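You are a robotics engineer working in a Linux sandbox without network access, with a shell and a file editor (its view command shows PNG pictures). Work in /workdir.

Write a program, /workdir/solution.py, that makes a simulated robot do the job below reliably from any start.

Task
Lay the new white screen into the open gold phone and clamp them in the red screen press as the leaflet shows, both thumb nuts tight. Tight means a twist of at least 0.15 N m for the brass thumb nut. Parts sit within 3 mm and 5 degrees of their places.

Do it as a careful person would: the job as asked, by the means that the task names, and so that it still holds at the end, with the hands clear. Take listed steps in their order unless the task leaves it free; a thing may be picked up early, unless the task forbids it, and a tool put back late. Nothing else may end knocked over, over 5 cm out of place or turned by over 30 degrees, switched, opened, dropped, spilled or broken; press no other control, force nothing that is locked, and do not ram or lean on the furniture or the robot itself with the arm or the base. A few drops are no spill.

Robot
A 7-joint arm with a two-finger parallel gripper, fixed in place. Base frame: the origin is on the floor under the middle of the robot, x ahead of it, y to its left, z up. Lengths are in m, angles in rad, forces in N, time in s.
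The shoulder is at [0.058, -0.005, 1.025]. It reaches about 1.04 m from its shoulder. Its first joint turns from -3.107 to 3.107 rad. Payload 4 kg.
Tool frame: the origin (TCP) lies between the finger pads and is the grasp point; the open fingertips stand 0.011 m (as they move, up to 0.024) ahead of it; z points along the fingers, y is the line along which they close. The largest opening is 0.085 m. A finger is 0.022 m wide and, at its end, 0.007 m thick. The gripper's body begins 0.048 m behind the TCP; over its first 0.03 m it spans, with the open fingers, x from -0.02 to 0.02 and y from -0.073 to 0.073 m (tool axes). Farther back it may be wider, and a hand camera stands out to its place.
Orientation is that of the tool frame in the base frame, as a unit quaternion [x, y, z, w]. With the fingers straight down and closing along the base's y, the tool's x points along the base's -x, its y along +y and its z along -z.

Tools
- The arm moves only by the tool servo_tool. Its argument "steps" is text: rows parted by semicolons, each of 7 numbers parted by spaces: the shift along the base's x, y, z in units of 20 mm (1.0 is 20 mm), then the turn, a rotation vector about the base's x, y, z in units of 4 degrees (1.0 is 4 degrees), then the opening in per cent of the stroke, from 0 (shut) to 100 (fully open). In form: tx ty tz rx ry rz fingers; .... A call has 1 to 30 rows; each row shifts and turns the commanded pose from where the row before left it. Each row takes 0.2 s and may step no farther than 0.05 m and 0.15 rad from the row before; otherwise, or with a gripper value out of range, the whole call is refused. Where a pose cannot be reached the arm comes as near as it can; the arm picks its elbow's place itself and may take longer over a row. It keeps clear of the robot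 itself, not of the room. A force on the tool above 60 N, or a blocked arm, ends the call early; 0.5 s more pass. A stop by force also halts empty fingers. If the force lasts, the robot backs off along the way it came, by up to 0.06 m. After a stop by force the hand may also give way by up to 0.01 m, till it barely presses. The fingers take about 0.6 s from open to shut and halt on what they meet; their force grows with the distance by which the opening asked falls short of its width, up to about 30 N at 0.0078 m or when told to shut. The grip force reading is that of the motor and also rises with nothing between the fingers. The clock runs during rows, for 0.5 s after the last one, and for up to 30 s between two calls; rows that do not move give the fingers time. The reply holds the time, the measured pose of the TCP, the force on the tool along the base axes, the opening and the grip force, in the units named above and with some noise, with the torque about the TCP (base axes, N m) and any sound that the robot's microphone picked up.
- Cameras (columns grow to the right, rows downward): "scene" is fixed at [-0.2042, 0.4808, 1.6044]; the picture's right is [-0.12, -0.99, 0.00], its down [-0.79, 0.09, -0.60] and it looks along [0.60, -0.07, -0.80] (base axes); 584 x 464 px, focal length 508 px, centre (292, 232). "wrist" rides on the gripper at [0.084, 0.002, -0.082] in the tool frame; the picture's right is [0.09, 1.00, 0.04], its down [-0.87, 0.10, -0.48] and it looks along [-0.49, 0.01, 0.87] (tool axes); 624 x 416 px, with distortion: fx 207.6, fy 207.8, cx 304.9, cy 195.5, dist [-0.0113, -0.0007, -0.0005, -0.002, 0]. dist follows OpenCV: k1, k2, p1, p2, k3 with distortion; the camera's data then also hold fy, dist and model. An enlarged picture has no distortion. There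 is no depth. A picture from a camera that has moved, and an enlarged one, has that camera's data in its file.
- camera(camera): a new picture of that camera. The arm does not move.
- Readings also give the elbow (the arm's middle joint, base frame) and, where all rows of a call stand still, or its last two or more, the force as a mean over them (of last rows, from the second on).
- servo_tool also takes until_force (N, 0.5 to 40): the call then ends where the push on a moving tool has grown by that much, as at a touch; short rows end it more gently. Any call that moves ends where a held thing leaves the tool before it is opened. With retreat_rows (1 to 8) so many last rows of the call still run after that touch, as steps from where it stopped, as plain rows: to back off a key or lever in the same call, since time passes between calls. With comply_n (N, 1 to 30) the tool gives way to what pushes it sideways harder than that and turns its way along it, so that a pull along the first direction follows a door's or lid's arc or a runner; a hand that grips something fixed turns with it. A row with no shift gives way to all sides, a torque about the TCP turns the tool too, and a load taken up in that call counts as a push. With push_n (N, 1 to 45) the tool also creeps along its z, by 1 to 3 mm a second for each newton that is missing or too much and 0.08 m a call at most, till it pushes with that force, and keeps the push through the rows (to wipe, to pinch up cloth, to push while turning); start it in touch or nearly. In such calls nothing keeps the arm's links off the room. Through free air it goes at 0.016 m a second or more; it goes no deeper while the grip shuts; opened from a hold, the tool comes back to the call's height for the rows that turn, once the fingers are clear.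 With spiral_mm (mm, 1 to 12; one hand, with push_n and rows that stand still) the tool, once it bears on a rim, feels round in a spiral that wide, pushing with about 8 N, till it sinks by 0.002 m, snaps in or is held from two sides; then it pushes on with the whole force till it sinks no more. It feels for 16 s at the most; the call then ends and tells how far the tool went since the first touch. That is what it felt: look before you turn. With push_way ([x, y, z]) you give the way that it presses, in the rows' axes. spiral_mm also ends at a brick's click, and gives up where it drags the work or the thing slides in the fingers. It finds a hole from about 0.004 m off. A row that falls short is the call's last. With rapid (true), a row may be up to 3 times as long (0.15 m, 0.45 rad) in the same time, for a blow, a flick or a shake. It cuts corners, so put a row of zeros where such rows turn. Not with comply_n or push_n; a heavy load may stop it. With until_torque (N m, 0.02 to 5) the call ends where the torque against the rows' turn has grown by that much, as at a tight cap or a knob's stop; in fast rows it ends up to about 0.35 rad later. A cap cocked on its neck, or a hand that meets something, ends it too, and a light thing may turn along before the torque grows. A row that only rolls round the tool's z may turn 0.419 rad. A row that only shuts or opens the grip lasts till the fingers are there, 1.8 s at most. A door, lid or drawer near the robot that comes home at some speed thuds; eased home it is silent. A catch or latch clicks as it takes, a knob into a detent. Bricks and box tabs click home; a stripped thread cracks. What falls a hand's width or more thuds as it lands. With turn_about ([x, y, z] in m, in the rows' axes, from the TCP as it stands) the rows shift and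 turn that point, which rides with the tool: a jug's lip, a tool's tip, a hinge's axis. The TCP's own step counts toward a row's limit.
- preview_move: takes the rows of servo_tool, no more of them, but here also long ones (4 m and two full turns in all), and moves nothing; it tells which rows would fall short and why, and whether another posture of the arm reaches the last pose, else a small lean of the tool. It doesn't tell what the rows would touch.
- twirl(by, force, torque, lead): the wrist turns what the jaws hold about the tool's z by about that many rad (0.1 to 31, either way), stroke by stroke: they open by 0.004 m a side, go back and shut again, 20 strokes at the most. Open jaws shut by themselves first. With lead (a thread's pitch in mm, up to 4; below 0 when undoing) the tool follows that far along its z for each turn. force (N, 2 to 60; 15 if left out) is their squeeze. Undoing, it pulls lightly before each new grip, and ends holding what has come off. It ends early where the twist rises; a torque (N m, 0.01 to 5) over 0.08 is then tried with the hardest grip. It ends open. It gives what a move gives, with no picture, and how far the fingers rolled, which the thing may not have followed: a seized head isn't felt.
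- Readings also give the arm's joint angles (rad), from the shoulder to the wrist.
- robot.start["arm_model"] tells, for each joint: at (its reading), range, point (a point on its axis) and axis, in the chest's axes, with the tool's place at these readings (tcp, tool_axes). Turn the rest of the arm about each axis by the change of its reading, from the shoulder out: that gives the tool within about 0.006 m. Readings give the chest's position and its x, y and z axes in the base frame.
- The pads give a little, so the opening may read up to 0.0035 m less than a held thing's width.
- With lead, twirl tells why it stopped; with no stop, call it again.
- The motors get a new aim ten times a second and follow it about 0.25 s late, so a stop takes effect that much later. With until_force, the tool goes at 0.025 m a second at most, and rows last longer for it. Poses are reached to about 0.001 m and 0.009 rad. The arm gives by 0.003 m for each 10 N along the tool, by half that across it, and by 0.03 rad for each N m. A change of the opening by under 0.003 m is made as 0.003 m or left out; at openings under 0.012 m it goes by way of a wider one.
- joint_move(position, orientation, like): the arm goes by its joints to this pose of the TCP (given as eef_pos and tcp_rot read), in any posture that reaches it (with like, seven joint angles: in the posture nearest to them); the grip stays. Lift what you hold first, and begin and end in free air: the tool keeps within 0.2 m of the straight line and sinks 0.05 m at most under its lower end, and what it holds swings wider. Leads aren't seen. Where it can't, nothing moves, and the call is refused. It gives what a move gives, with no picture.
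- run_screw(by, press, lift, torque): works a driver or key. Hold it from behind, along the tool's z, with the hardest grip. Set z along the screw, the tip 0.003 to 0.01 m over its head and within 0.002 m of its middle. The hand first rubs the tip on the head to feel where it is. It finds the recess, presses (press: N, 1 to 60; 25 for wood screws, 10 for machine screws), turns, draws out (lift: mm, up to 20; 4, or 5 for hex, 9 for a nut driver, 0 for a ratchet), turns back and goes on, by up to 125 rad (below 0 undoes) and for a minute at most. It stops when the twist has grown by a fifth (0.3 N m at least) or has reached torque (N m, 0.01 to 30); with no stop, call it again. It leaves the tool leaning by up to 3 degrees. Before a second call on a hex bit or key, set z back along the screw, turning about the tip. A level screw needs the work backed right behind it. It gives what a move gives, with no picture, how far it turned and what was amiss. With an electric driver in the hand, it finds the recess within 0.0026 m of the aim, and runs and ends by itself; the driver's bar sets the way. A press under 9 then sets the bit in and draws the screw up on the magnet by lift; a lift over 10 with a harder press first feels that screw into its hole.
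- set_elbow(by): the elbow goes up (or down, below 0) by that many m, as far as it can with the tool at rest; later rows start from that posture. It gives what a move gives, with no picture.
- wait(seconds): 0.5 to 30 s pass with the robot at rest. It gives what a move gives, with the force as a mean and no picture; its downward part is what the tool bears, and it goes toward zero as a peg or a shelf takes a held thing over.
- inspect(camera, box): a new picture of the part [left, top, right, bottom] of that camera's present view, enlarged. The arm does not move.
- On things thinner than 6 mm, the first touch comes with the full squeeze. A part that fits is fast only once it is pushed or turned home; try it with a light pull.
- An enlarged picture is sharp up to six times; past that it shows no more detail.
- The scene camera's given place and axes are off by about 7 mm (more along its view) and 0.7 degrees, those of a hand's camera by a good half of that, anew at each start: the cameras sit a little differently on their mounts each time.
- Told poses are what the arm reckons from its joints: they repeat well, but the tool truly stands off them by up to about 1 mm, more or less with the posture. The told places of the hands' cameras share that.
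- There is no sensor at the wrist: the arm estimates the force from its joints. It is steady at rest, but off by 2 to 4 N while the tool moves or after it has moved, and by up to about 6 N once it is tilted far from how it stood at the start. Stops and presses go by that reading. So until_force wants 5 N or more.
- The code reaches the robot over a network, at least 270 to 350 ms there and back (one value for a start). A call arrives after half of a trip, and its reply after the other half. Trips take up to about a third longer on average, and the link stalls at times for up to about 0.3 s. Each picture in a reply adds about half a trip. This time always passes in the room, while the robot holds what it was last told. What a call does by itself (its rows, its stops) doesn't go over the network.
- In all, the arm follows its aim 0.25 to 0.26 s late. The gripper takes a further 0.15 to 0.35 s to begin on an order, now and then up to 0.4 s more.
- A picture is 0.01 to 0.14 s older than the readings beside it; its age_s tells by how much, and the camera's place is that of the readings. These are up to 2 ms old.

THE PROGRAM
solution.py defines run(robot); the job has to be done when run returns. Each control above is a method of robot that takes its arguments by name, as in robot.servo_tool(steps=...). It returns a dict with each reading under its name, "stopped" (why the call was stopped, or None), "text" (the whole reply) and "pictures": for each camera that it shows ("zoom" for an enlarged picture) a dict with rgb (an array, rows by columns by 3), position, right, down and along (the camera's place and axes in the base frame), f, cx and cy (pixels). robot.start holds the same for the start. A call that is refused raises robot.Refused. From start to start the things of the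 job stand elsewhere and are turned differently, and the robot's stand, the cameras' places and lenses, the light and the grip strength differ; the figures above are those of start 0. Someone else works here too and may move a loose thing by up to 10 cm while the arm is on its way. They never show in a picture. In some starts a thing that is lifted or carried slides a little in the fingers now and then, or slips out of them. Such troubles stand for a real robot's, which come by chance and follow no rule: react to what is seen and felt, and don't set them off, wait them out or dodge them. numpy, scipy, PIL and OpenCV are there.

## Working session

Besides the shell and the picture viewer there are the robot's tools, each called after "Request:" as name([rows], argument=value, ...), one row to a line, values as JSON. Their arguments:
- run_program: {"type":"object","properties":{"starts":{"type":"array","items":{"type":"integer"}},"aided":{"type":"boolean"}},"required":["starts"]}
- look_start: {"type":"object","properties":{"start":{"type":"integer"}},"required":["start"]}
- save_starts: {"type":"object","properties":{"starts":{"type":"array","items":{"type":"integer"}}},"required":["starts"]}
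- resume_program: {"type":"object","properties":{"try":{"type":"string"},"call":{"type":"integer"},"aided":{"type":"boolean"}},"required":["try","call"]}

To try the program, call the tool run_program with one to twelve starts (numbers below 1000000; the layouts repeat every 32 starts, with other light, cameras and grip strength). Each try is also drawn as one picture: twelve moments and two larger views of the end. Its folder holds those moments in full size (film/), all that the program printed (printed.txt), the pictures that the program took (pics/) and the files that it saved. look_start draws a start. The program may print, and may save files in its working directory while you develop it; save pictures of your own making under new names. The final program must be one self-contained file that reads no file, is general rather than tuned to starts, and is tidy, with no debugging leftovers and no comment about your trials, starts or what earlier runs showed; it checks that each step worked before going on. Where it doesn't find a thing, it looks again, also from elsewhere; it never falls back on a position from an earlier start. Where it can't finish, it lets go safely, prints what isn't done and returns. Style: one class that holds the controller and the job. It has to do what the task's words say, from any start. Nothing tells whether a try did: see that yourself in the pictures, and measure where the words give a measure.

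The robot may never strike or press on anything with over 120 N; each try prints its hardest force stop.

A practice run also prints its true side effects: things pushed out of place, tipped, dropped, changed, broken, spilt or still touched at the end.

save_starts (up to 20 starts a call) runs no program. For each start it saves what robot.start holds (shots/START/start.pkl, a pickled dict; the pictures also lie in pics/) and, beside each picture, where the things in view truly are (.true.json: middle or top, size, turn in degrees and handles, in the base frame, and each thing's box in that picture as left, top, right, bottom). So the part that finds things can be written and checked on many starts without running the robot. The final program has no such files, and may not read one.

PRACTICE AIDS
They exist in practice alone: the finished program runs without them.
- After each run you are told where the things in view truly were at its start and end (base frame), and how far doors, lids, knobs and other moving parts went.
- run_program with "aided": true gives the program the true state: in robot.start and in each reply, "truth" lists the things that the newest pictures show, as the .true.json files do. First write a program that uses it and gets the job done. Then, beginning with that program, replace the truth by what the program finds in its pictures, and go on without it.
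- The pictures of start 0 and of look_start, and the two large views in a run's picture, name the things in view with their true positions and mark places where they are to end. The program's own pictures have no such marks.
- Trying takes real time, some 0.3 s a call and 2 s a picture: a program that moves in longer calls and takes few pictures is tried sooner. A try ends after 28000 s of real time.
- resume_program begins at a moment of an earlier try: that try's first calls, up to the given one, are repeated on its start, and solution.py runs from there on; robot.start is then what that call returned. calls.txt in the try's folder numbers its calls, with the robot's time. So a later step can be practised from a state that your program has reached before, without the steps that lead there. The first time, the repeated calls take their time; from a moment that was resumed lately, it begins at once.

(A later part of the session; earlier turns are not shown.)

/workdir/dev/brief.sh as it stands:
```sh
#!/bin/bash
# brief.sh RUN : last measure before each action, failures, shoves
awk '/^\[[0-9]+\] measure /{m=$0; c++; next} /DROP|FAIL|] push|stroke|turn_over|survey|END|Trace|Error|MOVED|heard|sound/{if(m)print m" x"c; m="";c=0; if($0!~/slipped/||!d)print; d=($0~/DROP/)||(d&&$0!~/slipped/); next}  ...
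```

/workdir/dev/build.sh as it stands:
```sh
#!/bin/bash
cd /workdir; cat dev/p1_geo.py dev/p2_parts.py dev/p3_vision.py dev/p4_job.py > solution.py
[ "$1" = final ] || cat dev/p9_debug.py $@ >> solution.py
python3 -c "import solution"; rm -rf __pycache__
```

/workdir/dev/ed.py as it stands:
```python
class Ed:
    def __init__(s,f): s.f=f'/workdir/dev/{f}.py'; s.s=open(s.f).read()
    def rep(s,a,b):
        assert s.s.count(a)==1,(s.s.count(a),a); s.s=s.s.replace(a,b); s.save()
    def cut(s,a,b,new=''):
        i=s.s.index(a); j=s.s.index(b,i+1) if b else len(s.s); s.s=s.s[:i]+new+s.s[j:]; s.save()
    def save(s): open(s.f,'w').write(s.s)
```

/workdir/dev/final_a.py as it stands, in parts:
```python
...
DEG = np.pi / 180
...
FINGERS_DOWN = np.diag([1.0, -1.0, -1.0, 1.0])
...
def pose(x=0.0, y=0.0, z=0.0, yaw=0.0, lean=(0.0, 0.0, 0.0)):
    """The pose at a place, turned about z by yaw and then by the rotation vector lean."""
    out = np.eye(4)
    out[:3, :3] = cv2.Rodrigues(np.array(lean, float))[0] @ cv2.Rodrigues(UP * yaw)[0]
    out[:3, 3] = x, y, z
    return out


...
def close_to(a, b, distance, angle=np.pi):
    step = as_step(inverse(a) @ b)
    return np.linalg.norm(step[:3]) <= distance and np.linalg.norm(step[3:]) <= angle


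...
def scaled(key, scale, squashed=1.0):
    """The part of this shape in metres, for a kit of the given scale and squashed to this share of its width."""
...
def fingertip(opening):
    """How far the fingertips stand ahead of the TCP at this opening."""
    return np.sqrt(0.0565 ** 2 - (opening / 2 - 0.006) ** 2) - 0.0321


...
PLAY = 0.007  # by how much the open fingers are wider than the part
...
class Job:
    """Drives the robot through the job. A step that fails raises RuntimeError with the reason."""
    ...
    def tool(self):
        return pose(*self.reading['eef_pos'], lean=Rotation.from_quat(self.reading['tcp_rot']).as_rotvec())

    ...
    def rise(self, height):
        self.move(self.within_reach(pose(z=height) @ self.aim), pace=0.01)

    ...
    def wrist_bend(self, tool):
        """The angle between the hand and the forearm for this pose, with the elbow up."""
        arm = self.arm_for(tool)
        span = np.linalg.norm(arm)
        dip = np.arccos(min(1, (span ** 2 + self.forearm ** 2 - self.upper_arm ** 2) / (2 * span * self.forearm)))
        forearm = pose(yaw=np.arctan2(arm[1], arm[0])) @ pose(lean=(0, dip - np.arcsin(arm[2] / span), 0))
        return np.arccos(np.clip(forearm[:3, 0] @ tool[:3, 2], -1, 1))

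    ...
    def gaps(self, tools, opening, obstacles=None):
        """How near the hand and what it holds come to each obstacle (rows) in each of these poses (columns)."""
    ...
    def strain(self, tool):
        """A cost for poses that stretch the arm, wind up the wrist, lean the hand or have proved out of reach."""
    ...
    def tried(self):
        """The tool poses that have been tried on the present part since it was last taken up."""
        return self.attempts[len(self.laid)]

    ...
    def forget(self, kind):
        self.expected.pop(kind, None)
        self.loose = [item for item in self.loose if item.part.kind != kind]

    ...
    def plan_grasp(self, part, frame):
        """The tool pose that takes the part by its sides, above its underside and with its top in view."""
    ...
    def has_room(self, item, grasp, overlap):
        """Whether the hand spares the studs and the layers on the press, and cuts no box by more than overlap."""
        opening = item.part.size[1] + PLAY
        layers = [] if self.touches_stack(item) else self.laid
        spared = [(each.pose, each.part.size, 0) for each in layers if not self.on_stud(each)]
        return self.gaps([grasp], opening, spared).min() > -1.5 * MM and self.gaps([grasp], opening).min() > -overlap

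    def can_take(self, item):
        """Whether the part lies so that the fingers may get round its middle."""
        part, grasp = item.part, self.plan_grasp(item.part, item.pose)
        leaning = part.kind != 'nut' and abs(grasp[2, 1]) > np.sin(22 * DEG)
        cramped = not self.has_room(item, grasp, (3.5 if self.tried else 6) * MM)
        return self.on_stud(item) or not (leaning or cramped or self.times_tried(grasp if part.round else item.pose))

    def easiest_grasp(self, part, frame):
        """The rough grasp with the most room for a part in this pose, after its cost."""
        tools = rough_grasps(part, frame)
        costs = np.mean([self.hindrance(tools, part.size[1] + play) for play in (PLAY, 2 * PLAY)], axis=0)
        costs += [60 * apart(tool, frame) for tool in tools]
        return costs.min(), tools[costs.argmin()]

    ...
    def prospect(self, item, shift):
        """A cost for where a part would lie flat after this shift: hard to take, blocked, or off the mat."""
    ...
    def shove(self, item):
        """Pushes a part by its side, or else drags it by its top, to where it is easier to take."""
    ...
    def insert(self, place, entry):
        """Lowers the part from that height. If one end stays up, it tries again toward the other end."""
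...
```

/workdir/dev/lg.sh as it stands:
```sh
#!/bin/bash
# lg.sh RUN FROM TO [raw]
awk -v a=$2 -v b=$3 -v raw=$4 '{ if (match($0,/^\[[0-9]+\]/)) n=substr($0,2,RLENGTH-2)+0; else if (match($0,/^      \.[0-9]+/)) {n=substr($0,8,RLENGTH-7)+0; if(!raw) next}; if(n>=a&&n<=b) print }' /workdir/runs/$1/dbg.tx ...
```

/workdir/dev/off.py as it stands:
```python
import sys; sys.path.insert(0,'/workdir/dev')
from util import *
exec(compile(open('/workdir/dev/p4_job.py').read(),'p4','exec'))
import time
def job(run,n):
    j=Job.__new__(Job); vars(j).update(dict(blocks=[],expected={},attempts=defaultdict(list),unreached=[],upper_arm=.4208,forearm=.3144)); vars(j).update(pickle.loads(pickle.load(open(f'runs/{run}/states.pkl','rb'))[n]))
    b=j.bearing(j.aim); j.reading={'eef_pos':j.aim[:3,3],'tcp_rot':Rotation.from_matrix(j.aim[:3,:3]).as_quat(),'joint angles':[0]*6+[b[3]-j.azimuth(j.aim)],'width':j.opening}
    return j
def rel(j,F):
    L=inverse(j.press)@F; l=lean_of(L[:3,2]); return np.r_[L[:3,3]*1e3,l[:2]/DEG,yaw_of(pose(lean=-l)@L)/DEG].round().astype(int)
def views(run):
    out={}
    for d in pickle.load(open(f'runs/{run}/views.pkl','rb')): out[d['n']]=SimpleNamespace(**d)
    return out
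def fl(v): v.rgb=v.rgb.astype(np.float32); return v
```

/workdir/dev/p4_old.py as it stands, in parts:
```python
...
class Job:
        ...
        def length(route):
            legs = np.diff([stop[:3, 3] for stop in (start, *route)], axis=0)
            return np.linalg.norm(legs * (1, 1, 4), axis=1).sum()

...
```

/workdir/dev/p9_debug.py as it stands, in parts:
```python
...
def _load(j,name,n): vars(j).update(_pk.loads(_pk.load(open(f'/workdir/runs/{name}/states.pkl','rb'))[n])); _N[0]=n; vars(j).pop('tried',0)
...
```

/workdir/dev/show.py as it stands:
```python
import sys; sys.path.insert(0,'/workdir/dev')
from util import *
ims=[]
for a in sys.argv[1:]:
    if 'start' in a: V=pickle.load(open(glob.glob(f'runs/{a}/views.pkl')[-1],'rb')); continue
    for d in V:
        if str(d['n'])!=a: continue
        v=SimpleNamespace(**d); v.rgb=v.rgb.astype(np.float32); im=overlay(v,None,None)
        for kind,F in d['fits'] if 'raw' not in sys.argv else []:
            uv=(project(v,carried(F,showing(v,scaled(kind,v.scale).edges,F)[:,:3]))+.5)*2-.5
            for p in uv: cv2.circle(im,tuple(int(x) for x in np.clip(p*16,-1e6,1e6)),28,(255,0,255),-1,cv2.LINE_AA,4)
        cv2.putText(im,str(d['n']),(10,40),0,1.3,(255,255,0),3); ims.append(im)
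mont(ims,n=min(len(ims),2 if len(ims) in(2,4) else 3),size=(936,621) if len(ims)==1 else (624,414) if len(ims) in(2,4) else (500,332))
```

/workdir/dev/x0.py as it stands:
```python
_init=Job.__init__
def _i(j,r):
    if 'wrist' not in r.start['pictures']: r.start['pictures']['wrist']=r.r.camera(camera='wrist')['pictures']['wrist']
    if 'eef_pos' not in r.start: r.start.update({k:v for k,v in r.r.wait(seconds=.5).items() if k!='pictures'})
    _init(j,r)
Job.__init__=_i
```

Request:
run_program(starts=[143])

```text
start 143: the program ran to its end; ended at 1175 s after 355 calls; force stops 0; side effects: none; picture: runs/056_start143/film.png
truly, at the start (base frame, m): green silicone mould middle [0.304, 0.568, 0.779], turned 42.0 degrees; open gold phone middle [0.514, 0.335, 0.777], turned 46.0 degrees; new white screen middle [0.184, 0.699, 0.775], turned -147.0 degrees; blue foam pad middle [0.569, 0.248, 0.778], turned -140.0 degrees; silver pressure plate middle [0.242, 0.638, 0.777], turned 50.0 degrees; yellow cross bar middle [0.367, 0.413, 0.778], turned -48.0 degrees; white washer middle [0.644, 0.246, 0.776], turned 152.0 degrees; white washer middle [0.673, 0.212, 0.776], turned -46.0 degrees; brass thumb nut middle [0.419, 0.289, 0.768], turned -24.0 degrees; brass thumb nut middle [0.623, 0.139, 0.774], turned -62.0 degrees; long black board middle [0.409, 0.45, 0.767], turned -48.0 degrees; red screen press middle [0.43, 0.469, 0.802], turned -48.0 degrees; leaflet middle [0.527, 0.603, 0.894], turned -48.0 degrees
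truly, at the end (base frame, m): green silicone mould middle [0.43, 0.47, 0.785], turned 132.0 degrees; open gold phone middle [0.43, 0.47, 0.789], turned -49.0 degrees; blue foam pad middle [0.429, 0.471, 0.797], turned -49.0 degrees; silver pressure plate middle [0.429, 0.47, 0.804], turned 132.0 degrees; yellow cross bar middle [0.429, 0.469, 0.81], turned -49.0 degrees; white washer middle [0.48, 0.411, 0.817], turned -40.0 degrees; brass thumb nut middle [0.378, 0.527, 0.825], turned 122.0 degrees; brass thumb nut middle [0.481, 0.411, 0.826], turned -83.0 degrees; red screen press middle [0.43, 0.469, 0.802], turned -48.0 degrees; long black board middle [0.409, 0.451, 0.767], turned -48.0 degrees; leaflet middle [0.527, 0.603, 0.894], turned -48.0 degrees; screen cloth middle [0.757, 0.397, 0.762], its own corners [[0.649, 0.401, 0.762], [0.75, 0.293, 0.762], [0.86, 0.391, 0.762], [0.759, 0.499, 0.762]], 100% lying open; UV lamp start key middle [0.781, 0.562, 0.842], slid to -0.0 (shut 0.0, open 0.001); water bottle cap middle [0.81, 0.251, 0.928], turned -44.0 degrees; water bottle middle [0.81, 0.251, 0.847], turned -44.0 degrees; UV lamp drawer middle [0.781, 0.663, 0.78], slid to 0.0 (shut 0.0, open 0.163)
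truly, parts that move: UV lamp start key slides from 0 (shut) to 1 (open) mm: -0 at the start, -0 to -0 on the way, -0 at the end; ultrasonic bath start key slides from 0 (shut) to 1 (open) mm: -0 at the start, -0 to -0 on the way, -0 at the end; ultrasonic bath lid turns from 0 (shut) to 105 (open) degrees: -0 at the start, -0 to -0 on the way, -0 at the end; warming plate dial turns from 0 (shut) to 180 (open) degrees: 127.7 at the start, 127.7 to 127.7 on the way, 127.7 at the end; tester contact lid turns from 0 (shut) to 105 (open) degrees: -0 at the start, -0 to -0 on the way, -0 at the end; UV lamp drawer slides from 0 (shut) to 163 (open) mm: 0 at the start, 0 to 0 on the way, 0 at the end
Trouble in laying the new screen: it slipped from the fingers.
Done: all parts are in the press and both nuts are tight.
```

```bash
cd /workdir; cp dev/final_a.py solution.py; dev/brief.sh 056_start143 | cut -c1-4500
```

```text
[30] survey ('mould', 0)  [34] mould [-157 -28 3 -0 -0 90] q0.99 x2 [51] mould [0 0 9 -0 -0 -179] q0.95 x1 [55] phone [155 -25 1 -0 -0 94] q1.00 x2 [76] phone [0 0 13 -0 0 -0] q0.99 x1 [80] screen [-335 -30 -3 0 -0 80] q0.99 x2 [87] FAIL move it slipped from the fingers [95] survey ('screen', 0)  [99] screen [-216 -43 1 -0 5 162] q0.89 x2 [115] screen [-0 0 13 -0 -0 0] q1.00 x1 [120] stroke [-0 0 14 0 0 -179] by [0 -0 0] [121] screen [-0 1 14 -0 -0 180] q1.00 x1 [125] pad [258 -43 1 -0 0 87] q1.00 x2 [140] pad [-0 0 21 0 -0 179] q0.96 x1 [144] plate [-251 -28 0 0 -0 98] q1.00 x2 [160] plate [0 0 27 -0 -0 -180] q0.99 x1 [164] bar [0 -83 2 -0 0 -180] q1.00 x2 [181] bar [0 0 33 0 -0 -0] q0.95 x1 [185] washer [308 12 0 0 -0 48] q1.00 x2 [203] washer [-77 -0 39 -0 -0 48] q1.00 x1 [207] washer [354 11 -0 0 -0 48] q1.00 x2 [224] washer [77 0 39 -0 -0 -0] q1.00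 x1 [228] nut [127 -127 -5 -0 -0 9] q1.00 x2 [245] nut [-78 -0 61 -1 -0 0] q1.00 x1 [249] nut [374 -75 1 -0 0 61] q1.00 x2 [266] nut [77 0 61 -1 0 -0] q1.00 x1 [355] END 1174 cpu 71
```

```bash
cd /workdir; awk '$2>330 && $2<480 {printf "%s:%d%s ",$1,$2,substr($4,1,1)}' runs/055_start143/calls.txt; echo; grep -n "joint_move\|set_elbow" runs/055_start143/calls.txt | cut -d: -f2 | paste -sd';'
```

```text
146:332s 147:332i 148:343s 149:344i 150:349s 151:353s 152:354s 153:356s 154:360s 155:362s 156:364s 157:369s 158:370i 159:379s 160:379i 161:382s 162:386s 163:388s 164:390s 165:393s 166:395s 167:398s 168:401s 169:401i 170:411s 171:411i 172:416s 173:419s 174:421s 175:424s 176:426s 177:431s 178:432i 179:441s 180:441i 181:445s 182:448s 183:450s 184:453s 185:455s 186:457s 187:464s 188:466s 189:466i 190:474s 191:477s 192:477i 
17 43.8 s set_elbow;193 480.8 s set_elbow;214 549.4 s set_elbow;238 624.7 s set_elbow;269 722.4 s set_elbow;377 1096.5 s set_elbow;387 1120.5 s set_elbow;401 1163.2 s joint_move;458 1306.6 s set_elbow;471 1337.3 s set_elbow;500 1400.7 s set_elbow;504 1412.8 s set_elbow;533 1469.5 s set_elbow
```

```bash
cd /workdir; cat > dev/x1.py <<'E'
_run0=Job.run
_sl=Job.steps_left
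Job.steps_left=lambda j: _sl(j) if len(j.laid)<5 and _N[0]<330 else []
def _x(j):
    _load(j,'056_start143',140); j.aim=j.tool; j.forget('plate'); j.stack_in_doubt=True; j.opening=j.reading['width']; j.rise(.05); _run0(j)
Job.run=_x
E
dev/build.sh dev/x0.py dev/x1.py
```

```text
(no output)
```

Request:
resume_program(try="055_start143", call=171)

```text
start 143: the program ran to its end; ended at 1007 s after 189 calls; force stops 0; side effects: none; picture: runs/057_start143/film.png
truly, at the start (base frame, m): green silicone mould middle [0.304, 0.568, 0.779], turned 42.0 degrees; open gold phone middle [0.514, 0.335, 0.777], turned 46.0 degrees; new white screen middle [0.184, 0.699, 0.775], turned -147.0 degrees; blue foam pad middle [0.569, 0.248, 0.778], turned -140.0 degrees; silver pressure plate middle [0.242, 0.638, 0.777], turned 50.0 degrees; yellow cross bar middle [0.367, 0.413, 0.778], turned -48.0 degrees; white washer middle [0.644, 0.246, 0.776], turned 152.0 degrees; white washer middle [0.673, 0.212, 0.776], turned -46.0 degrees; brass thumb nut middle [0.419, 0.289, 0.768], turned -24.0 degrees; brass thumb nut middle [0.623, 0.139, 0.774], turned -62.0 degrees; long black board middle [0.409, 0.45, 0.767], turned -48.0 degrees; red screen press middle [0.43, 0.469, 0.802], turned -48.0 degrees; leaflet middle [0.527, 0.603, 0.894], turned -48.0 degrees
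truly, at the end (base frame, m): green silicone mould middle [0.43, 0.47, 0.785], turned 132.0 degrees; open gold phone middle [0.43, 0.47, 0.789], turned -48.0 degrees; blue foam pad middle [0.43, 0.47, 0.797], turned -48.0 degrees; silver pressure plate middle [0.43, 0.469, 0.804], turned 132.0 degrees; yellow cross bar middle [0.352, 0.399, 0.771], turned -48.0 degrees; white washer middle [0.644, 0.246, 0.776], turned 152.0 degrees; white washer middle [0.673, 0.212, 0.776], turned -46.0 degrees; brass thumb nut middle [0.419, 0.289, 0.768], turned -24.0 degrees; brass thumb nut middle [0.623, 0.139, 0.774], turned -62.0 degrees; red screen press middle [0.43, 0.469, 0.802], turned -48.0 degrees; long black board middle [0.409, 0.451, 0.767], turned -48.0 degrees; leaflet middle [0.527, 0.603, 0.894], turned -48.0 degrees; UV lamp start key middle [0.781, 0.562, 0.842], slid to -0.0 (shut 0.0, open 0.001); screen cloth middle [0.757, 0.397, 0.762], its own corners [[0.649, 0.401, 0.762], [0.75, 0.293, 0.762], [0.86, 0.391, 0.762], [0.759, 0.499, 0.762]], 100% lying open; white phone middle [0.316, 0.824, 0.765], turned 42.0 degrees; tester contact lid middle [0.624, 0.825, 0.834], turned to -0.0 degrees (shut 0.0, open 105.0)
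truly, parts that move: UV lamp start key slides from 0 (shut) to 1 (open) mm: -0 at the start, -0 to -0 on the way, -0 at the end; ultrasonic bath start key slides from 0 (shut) to 1 (open) mm: -0 at the start, -0 to -0 on the way, -0 at the end; ultrasonic bath lid turns from 0 (shut) to 105 (open) degrees: -0 at the start, -0 to -0 on the way, -0 at the end; warming plate dial turns from 0 (shut) to 180 (open) degrees: 127.7 at the start, 127.7 to 127.7 on the way, 127.7 at the end; tester contact lid turns from 0 (shut) to 105 (open) degrees: -0 at the start, -0 to -0 on the way, -0 at the end
Trouble in laying the pressure plate: the arm does not reach there.
Trouble in laying the pressure plate: the arm does not reach there.
Trouble in laying the pressure plate: the arm does not reach there.
Trouble in laying the pressure plate: it slipped from the fingers.
Done: all parts are in the press and both nuts are tight.
```

```bash
cd /workdir; cp dev/final_a.py solution.py; dev/brief.sh 057_start143 | cut -c1-3500
```

```text
[147] survey ('plate', 0)  [155] survey ('plate', 1)  [160] plate [0 -46 6 32 -0 -180] q1.00 x2 [167] push [0 -7 17 0 0 90] by [0 -37 0] [171] plate [0 -46 5 31 -0 180] q1.00 x2 [178] push [0 -8 16 0 0 180] by [-0 -37 0] [182] plate [-0 -50 4 31 0 -180] q1.00 x2 [187] stroke [-0 -50 4 0 0 90] by [-0 -30 0] [191] plate [0 -50 4 31 0 -180] q1.00 x2 [196] stroke [0 -50 4 0 0 -180] by [0 -30 0] [200] plate [-0 -51 4 26 -0 179] q1.00 x2 [204] FAIL stroke the arm does not reach there [210] plate [-0 -51 4 26 -0 180] q1.00 x2 [214] FAIL stroke the arm does not reach there [221] plate [-0 -51 4 26 -0 -179] q1.00 x2 [226] push [73 -51 1 0 0 0] by [-22 -0 0] [230] plate [-17 -53 4 24 -0 -179] q0.99 x2 [235] stroke [-17 -53 4 0 0 -0] by [0 -30 0] [239] plate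 [-18 -53 3 25 0 180] q1.00 x2 [243] FAIL stroke the arm does not reach there [249] plate [-17 -53 3 25 0 -179] q1.00 x2 [254] push [56 -53 0 0 0 0] by [-37 -0 0] [258] plate [-50 -53 3 25 0 -179] q1.00 x2 [268] FAIL move it slipped from the fingers [278] survey ('plate', 0)  [282] plate [-246 -33 0 0 -0 115] q1.00 x2 [289] FAIL move it slipped from the fingers [297] survey ('plate', 0)  [301] plate [-140 -77 -0 10 -0 110] q0.92 x2 [305] pad [-0 0 21 -0 0 -179] q0.98 x2 [309] plate [-140 -77 -0 10 -0 110] q0.92 x2 [327] plate [0 0 27 0 -0 0] q1.00 x1 [328] END 1006 cpu 161
```

```bash
cd /workdir; cat > /tmp/e.py <<'E'
import sys; sys.path.insert(0,'/workdir/dev')
from ed import Ed
e=Ed('p4_job')
e.rep("            if not close_to(self.tool, goal, 0.012, 5 * DEG):\n","            if 'push_n' not in options and not close_to(self.tool, goal, 0.012, 5 * DEG):\n")
e.rep("""            to_rim = -0.007 * beside[:3, 0]
""","""            to_rim = -0.007 * beside[:3, 0]
            # A long part that leans sideways is mostly wedged, and then slides only along its length.
            wedged = 0 if part.round or side % 180 == 0 else abs(item.pose[2, 1])
""")
e.rep("prospect = self.prospect(item, shift) + 50 * distance","prospect = self.prospect(item, shift) + 50 * distance + 100 * wedged")
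E
python3 /tmp/e.py; cat > dev/t1.py <<'E'
exec(open('/workdir/dev/off.py').read())
Job.hover=lambda *a:None
def ps(n): return lambda j,tool,moves: print('   ',n,rel(j,tool@pose(z=fingertip(0))@FINGERS_DOWN),'by',(j.press[:3,:3].T@(moves[-1]@tool-tool)[:3,3]*1e3).round())
Job.push=ps('push'); Job.stroke=ps('stroke')
for run,ns in (('057_start143',(160,182,200,230,258)),('049_start122',(186,761,775))):
    V=views(run)
    for n in ns:
        j=job(run,191 if n==186 else n); kind,F=V[n].fits[0]; j.loose=[i for i in j.loose if i.part.kind!=kind]; j.tried.clear()
        item=SimpleNamespace(part=scaled(kind,j.scale),pose=F); c,g=j.easiest_grasp(item.part,F)
        print(n,kind,rel(j,F),j.can_take(item),j.has_room(item,g,.002),end=''); j.shove(item)
E
python3 dev/t1.py; dev/build.sh dev/x0.py dev/x1.py
```

```text
160 plate [   0  -46    6   33    0 -180] False False    push [ 74 -46   3   0   0  90] by [-22.   0.   0.]
182 plate [   0  -50    4   31    0 -180] False False    push [ -74  -50    1    0    0 -180] by [22.  0.  0.]
200 plate [  0 -51   4  27   0 180] False False    push [ 74 -51   1   0   0 180] by [-22.   0.   0.]
230 plate [ -18  -54    5   24   -1 -180] False False    push [ 56 -54   2   0   0   0] by [-37.   0.   0.]
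258 plate [ -50  -53    4   25    0 -180] False True    push [ 24 -53   1   0   0   0] by [-37.  -0.   0.]
186 bar [   1  -66   -2  -17    0 -180] False False    push [-109  -66   -5    0    0   90] by [37.  0.  0.]
761 pad [  1 -37  15  34   0 180] False False    push [-74 -37  12   0   0  90] by [22. -0.  0.]
775 pad [-31 -37  15  34   0 180] False False    push [ 43 -37  12   0   0   0] by [-37.   0.   0.]
```

Request:
resume_program(try="055_start143", call=171)

```text
start 143: the program ran to its end; ended at 1176 s after 211 calls; force stops 0; side effects: none; picture: runs/058_start143/film.png
truly, at the start (base frame, m): green silicone mould middle [0.304, 0.568, 0.779], turned 42.0 degrees; open gold phone middle [0.514, 0.335, 0.777], turned 46.0 degrees; new white screen middle [0.184, 0.699, 0.775], turned -147.0 degrees; blue foam pad middle [0.569, 0.248, 0.778], turned -140.0 degrees; silver pressure plate middle [0.242, 0.638, 0.777], turned 50.0 degrees; yellow cross bar middle [0.367, 0.413, 0.778], turned -48.0 degrees; white washer middle [0.644, 0.246, 0.776], turned 152.0 degrees; white washer middle [0.673, 0.212, 0.776], turned -46.0 degrees; brass thumb nut middle [0.419, 0.289, 0.768], turned -24.0 degrees; brass thumb nut middle [0.623, 0.139, 0.774], turned -62.0 degrees; long black board middle [0.409, 0.45, 0.767], turned -48.0 degrees; red screen press middle [0.43, 0.469, 0.802], turned -48.0 degrees; leaflet middle [0.527, 0.603, 0.894], turned -48.0 degrees
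truly, at the end (base frame, m): green silicone mould middle [0.43, 0.47, 0.785], turned 132.0 degrees; open gold phone middle [0.43, 0.47, 0.789], turned -48.0 degrees; new white screen middle [0.43, 0.47, 0.792], turned -48.0 degrees; blue foam pad middle [0.434, 0.473, 0.797], turned -48.0 degrees; silver pressure plate middle [0.349, 0.483, 0.781], turned 130.0 degrees; yellow cross bar middle [0.34, 0.395, 0.772], turned -71.0 degrees; white washer middle [0.644, 0.247, 0.776], turned 152.0 degrees; white washer middle [0.673, 0.212, 0.776], turned -46.0 degrees; brass thumb nut middle [0.419, 0.289, 0.768], turned -24.0 degrees; brass thumb nut middle [0.623, 0.139, 0.774], turned -62.0 degrees; long black board middle [0.409, 0.451, 0.767], turned -48.0 degrees; red screen press middle [0.43, 0.469, 0.802], turned -48.0 degrees; leaflet middle [0.527, 0.603, 0.894], turned -48.0 degrees; white phone middle [0.316, 0.824, 0.765], turned 42.0 degrees
truly, parts that move: UV lamp start key slides from 0 (shut) to 1 (open) mm: -0 at the start, -0 to -0 on the way, -0 at the end; ultrasonic bath start key slides from 0 (shut) to 1 (open) mm: -0 at the start, -0 to -0 on the way, -0 at the end; tester contact lid turns from 0 (shut) to 105 (open) degrees: -0 at the start, -0 to -0 on the way, -0 at the end
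Trouble in laying the pressure plate: the fingers missed it.
Trouble in laying the pressure plate: the fingers missed it.
Trouble in laying the pressure plate: the fingers do not get round it.
Trouble in laying the pressure plate: the fingers do not get round it.
Done: all parts are in the press and both nuts are tight.
```

```bash
cd /workdir; cp dev/final_a.py solution.py; dev/brief.sh 058_start143 | cut -c1-2500
```

```text
[147] survey ('plate', 0)  [155] survey ('plate', 1)  [160] plate [0 -46 6 32 -0 180] q1.00 x2 [166] push [74 -46 3 0 0 90] by [-22 0 0] [170] plate [-17 -50 5 26 0 179] q1.00 x2 [175] push [56 -50 1 0 0 180] by [-37 0 0] [179] plate [-47 -52 1 26 -1 -179] q0.96 x2 [184] push [26 -52 0 0 0 -179] by [-37 -0 0] [195] plate [-79 -51 4 26 0 179] q0.90 x4 [201] FAIL pick the fingers missed it [208] plate [-78 -51 4 26 1 179] q1.00 x2 [214] FAIL pick the fingers missed it [221] plate [-78 -51 4 26 0 -179] q1.00 x2 [227] push [-4 -51 1 0 0 -179] by [-22 -0 0] [231] plate [-81 -52 4 26 -0 -179] q0.97 x2 [236] push [-155 -52 1 0 0 90] by [22 0 0] [245] plate [-64 -51 4 26 -1 177] q0.85 x4 [250] push [9 -54 1 0 0 177] by [-22 0 0] [257] plate [-81 -53 4 25 -0 -179] q0.97 x2 [262] push [-155 -53 0 0 0 -179] by [22 0 0] [267] plate [-65 -53 4 26 0 -179] q0.98 x2 [274] push [8 -53 1 0 0 90] by [-22 -0 0] [278] plate [-76 -53 4 26 1 180] q0.97 x2 [283] FAIL pick the fingers do not get round it [290] plate [-76 -53 3 25 0 -179] q0.95 x2 [295] stroke [-76 -53 3 0 0 90] by [-15 -0 0] [301] plate [-76 -53 3 25 0 -179] q0.95 x2 [307] push [-2 -53 -0 0 0 -179] by [-22 -0 0] [313] plate [-81 -53 3 25 -0 -179] q0.93 x2 [320] push [-7 -53 0 0 0 90] by [-22 -0 0] [324] plate [-82 -53 4 25 0 -179] q0.93 x2 [329] push [-155 -54 0 0 0 90] by [22 0 0] [334] plate [-63 -52 4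 25 -0 178] q0.97 x2 [339] stroke [-63 -52 4 0 0 88] by [-15 0 0] [343] plate [-63 -52 3 25 -0 178] q0.97 x2 [347] FAIL pick the fingers do not get round it [350] END 1175 cpu 209
```

```bash
cd /workdir; dev/lg.sh 058_start143 196 201 raw; dev/lg.sh 058_start143 210 214 raw; dev/lg.sh 058_start143 280 283 raw; cat > dev/t1.py <<'E'
exec(open('/workdir/dev/off.py').read())
run='058_start143'; V=views(run)
for n,m in ((195,201),(208,214),(278,283),(343,347)):
    j=job(run,m); kind,F=V[n].fits[0]; part=scaled(kind,j.scale); w=part.size[1]
    g=j.tried[-1]; tip=lambda t:rel(j,t@pose(z=fingertip(w))@FINGERS_DOWN)
    names=['bench','mat','leaf','clut']+['blk']*len(j.blocks)+['press','s','s']+[i.part.kind for i in j.loose+j.laid]+['bottle','stud']
    p=j.plan_grasp(part,F)
    print(n,rel(j,F),'grasp',tip(g),'got',tip(j.aim),[(a,round(float(x)*1e3,1)) for a,x in zip(names,j.gaps([g],w+PLAY)[:,0]) if x<0.003],'| leaning',round(j.strain(p),1),round(j.wrist_bend(p)/DEG),[(a,round(float(x)*1e3,1)) for a,x in zip(names,j.gaps([p],w+PLAY)[:,0]) if x<0.003])
print([(i.part.kind,rel(j,i.pose)) for i in j.loose if i.part.kind=='bar'])
E
python3 dev/t1.py; python3 dev/show.py 058_start143 208 278 raw
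```

```text
 .196 t660.6 p[322.3 516.1 810.9] F[0.4, -0.6, 0.1] w77.1 g0.1
 .197 t662.1 p[322.3 516.1 810.9] F[0.1, -0.6, 0.2] w77.1 g0.0
 .198 t663.9 p[321.8 515.7 808.9] F[-0.5, -1.4, -0.2] w60.0 g0.0
 .199 {'until_force': 6.0} t666.8 p[321.9 515.2 788.6] F[-0.2, 0.3, 0.1] w60.0 g0.0
 .200 t668.4 p[321.5 515.4 789. ] F[-1.0, -0.7, -0.5] w54.0 g0.1
 .201 t670.7 p[322.7 515.5 788.7] F[-0.2, -0.9, 0.7] w43.5 g0.1
[201] FAIL pick the fingers missed it
 .210 t695.9 p[315.2 523.5 810.9] F[-1.6, -0.2, -0.2] w76.8 g0.2
 .211 t697.8 p[314. 523.5 799.5] F[-0.6, -0.5, -0.8] w59.7 g0.0
 .212 {'until_force': 6.0} t699.6 p[314.3 524. 788.6] F[-1.0, 0.9, 0.0] w59.7 g0.0
 .213 t701.1 p[314.5 523.7 788.8] F[-1.2, 1.3, -0.1] w53.7 g0.1
 .214 t703.4 p[314.7 523.7 789. ] F[-0.9, 0.8, 0.1] w44.7 g0.5
[214] FAIL pick the fingers missed it
 .280 t945.3 p[318.4 486.9 818.6] F[-1.6, 0.1, -1.1] w76.8 g0.0
 .281 t947.1 p[314.8 486.6 826.1] F[-1.1, 0.9, -0.8] w60.0 g0.1
 .282 {'until_force': 6.0} t950.4 p[321.9 489.7 810.6] F[-2.9, 1.5, 0.9] w60.0 g0.0
 .283 {'until_force': 6.0} t952.0 p[321.6 489.5 810.5] F[-1.8, 1.1, 1.2] w60.0 g0.1
[283] FAIL pick the fingers do not get round it
195 [-79 -52   4  26   1 180] grasp [-105  -49  -11    0    0 -180] got [-106  -49  -12    0    0 -180] [('mat', 2.6), ('s', 2.6)] | leaning 1.2 30 [('bench', 1.9), ('mat', -3.1), ('bar', -2.4)]
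208 [-78 -52   4  27   1 180] grasp [-117  -50  -11    0    0  180] got [-117  -49  -12    0    0 -180] [('mat', 2.7)] | leaning 1.2 29 [('bench', 1.5), ('mat', -3.5), ('bar', -2.3)]
278 [-77 -53   4  26   1 180] grasp [-80 -52   1  26 -11 177] got [-82 -57  13  26 -11 177] [('bench', 2.0), ('mat', -3.0), ('bar', -2.4)] | leaning 1.7 50 [('bench', 1.5), ('mat', -3.5), ('bar', -3.6), ('pad', 2.8)]
343 [-64 -52   4  26  -1 178] grasp [ -78  -51    3   25   28 -175] got [ -68  -60   20   25   28 -175] [('bench', 1.1), ('mat', -3.9), ('bar', -3.7)] | leaning 1.4 40 [('bench', 1.1), ('mat', -3.9), ('bar', -3.4), ('phone', 2.0), ('screen', 2.0), ('pad', -3.4)]
[('bar', array([   0,  -84,    3,   -1,    0, -180]))]
```

View /workdir/v/a.png

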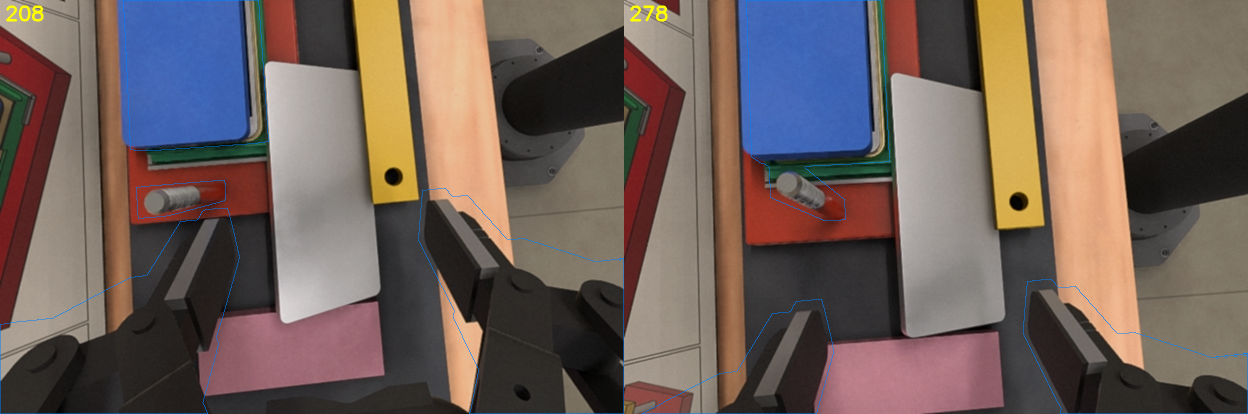

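```bash
cd /workdir && cmp solution.py dev/final_a.py && echo same && wc -l solution.py && python -c "import ast;ast.parse(open('solution.py').read())" && grep -nE "open\(|pickle|truth|imwrite|\.save\(|start [0-9]|run 0|trial" solution.py; grep -nE "^(class|def) " solution.py
```

```text
same
1483 solution.py
30:def pose(x=0.0, y=0.0, z=0.0, yaw=0.0, lean=(0.0, 0.0, 0.0)):
38:def inverse(frame):
42:def carried(frame, points):
47:def as_step(frame):
52:def from_step(step):
56:def yaw_of(frame):
60:def tilt_of(frame):
64:def upright(frame):
69:def lean_of(axis):
75:def wrapped(angle, period=2 * np.pi):
79:def apart(a, b):
84:def close_to(a, b, distance, angle=np.pi):
89:def circle(radius):
94:def corners(low, high):
108:def edge(start, end, z, colour, shows=ALWAYS, spacing=2.0):
118:def rails(length, width, z, colour, shows=ALWAYS, x=0.0):
125:def ends(length, width, z, colour, shows=ALWAYS, x=0.0):
132:def oblong(length, width, corner, z, colour, shows=ALWAYS, x=0.0, gap=0.0):
139:def ring(across, z, colour, shows=ALWAYS, x=0.0, sides=24):
146:def hollow(points):
151:def shape(name, size, depth, symmetry, colour, outline, detail=()):
193:def scaled(key, scale, squashed=1.0):
203:def guises(kind, scale):
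208:def bounds(size, margin=0.0):
213:def gap_to(frame, size, points):
219:def gap_to_hull(body, points):
225:def alike(part, frame):
230:def deviation(part, frame, wanted):
241:def fingertip(opening):
246:def fingers(opening, margin=0.0):
259:def wrist(lens):
266:def rough_grasps(part, frame):
277:def filled(body, count=5):
288:def camera_pose(picture):
293:def view_of(picture, correction):
301:def project(view, points):
306:def sample(image, pixels):
312:def in_sight(view, pixels):
317:def hide(view, points):
325:def showing(view, edges, frame):
332:def search(view, part, middle, reach, turns, cell, count=8):
372:def match_edges(view, edges, frame, reach):
405:def misfit(match, frame):
410:def fit(views, edges, guess, freedom, reach=2.5 * MM):
439:def looks_like(view, part, frame):
465:def attitudes(part, askew=False):
477:def sighting(views, part, guess, reach=2.5 * MM):
486:def slant(view, frame):
492:def spot(view, part, middle, reach, turn_sets, count):
501:def blocks_in(view, plane):
535:class Job:
1482:def run(robot):
```

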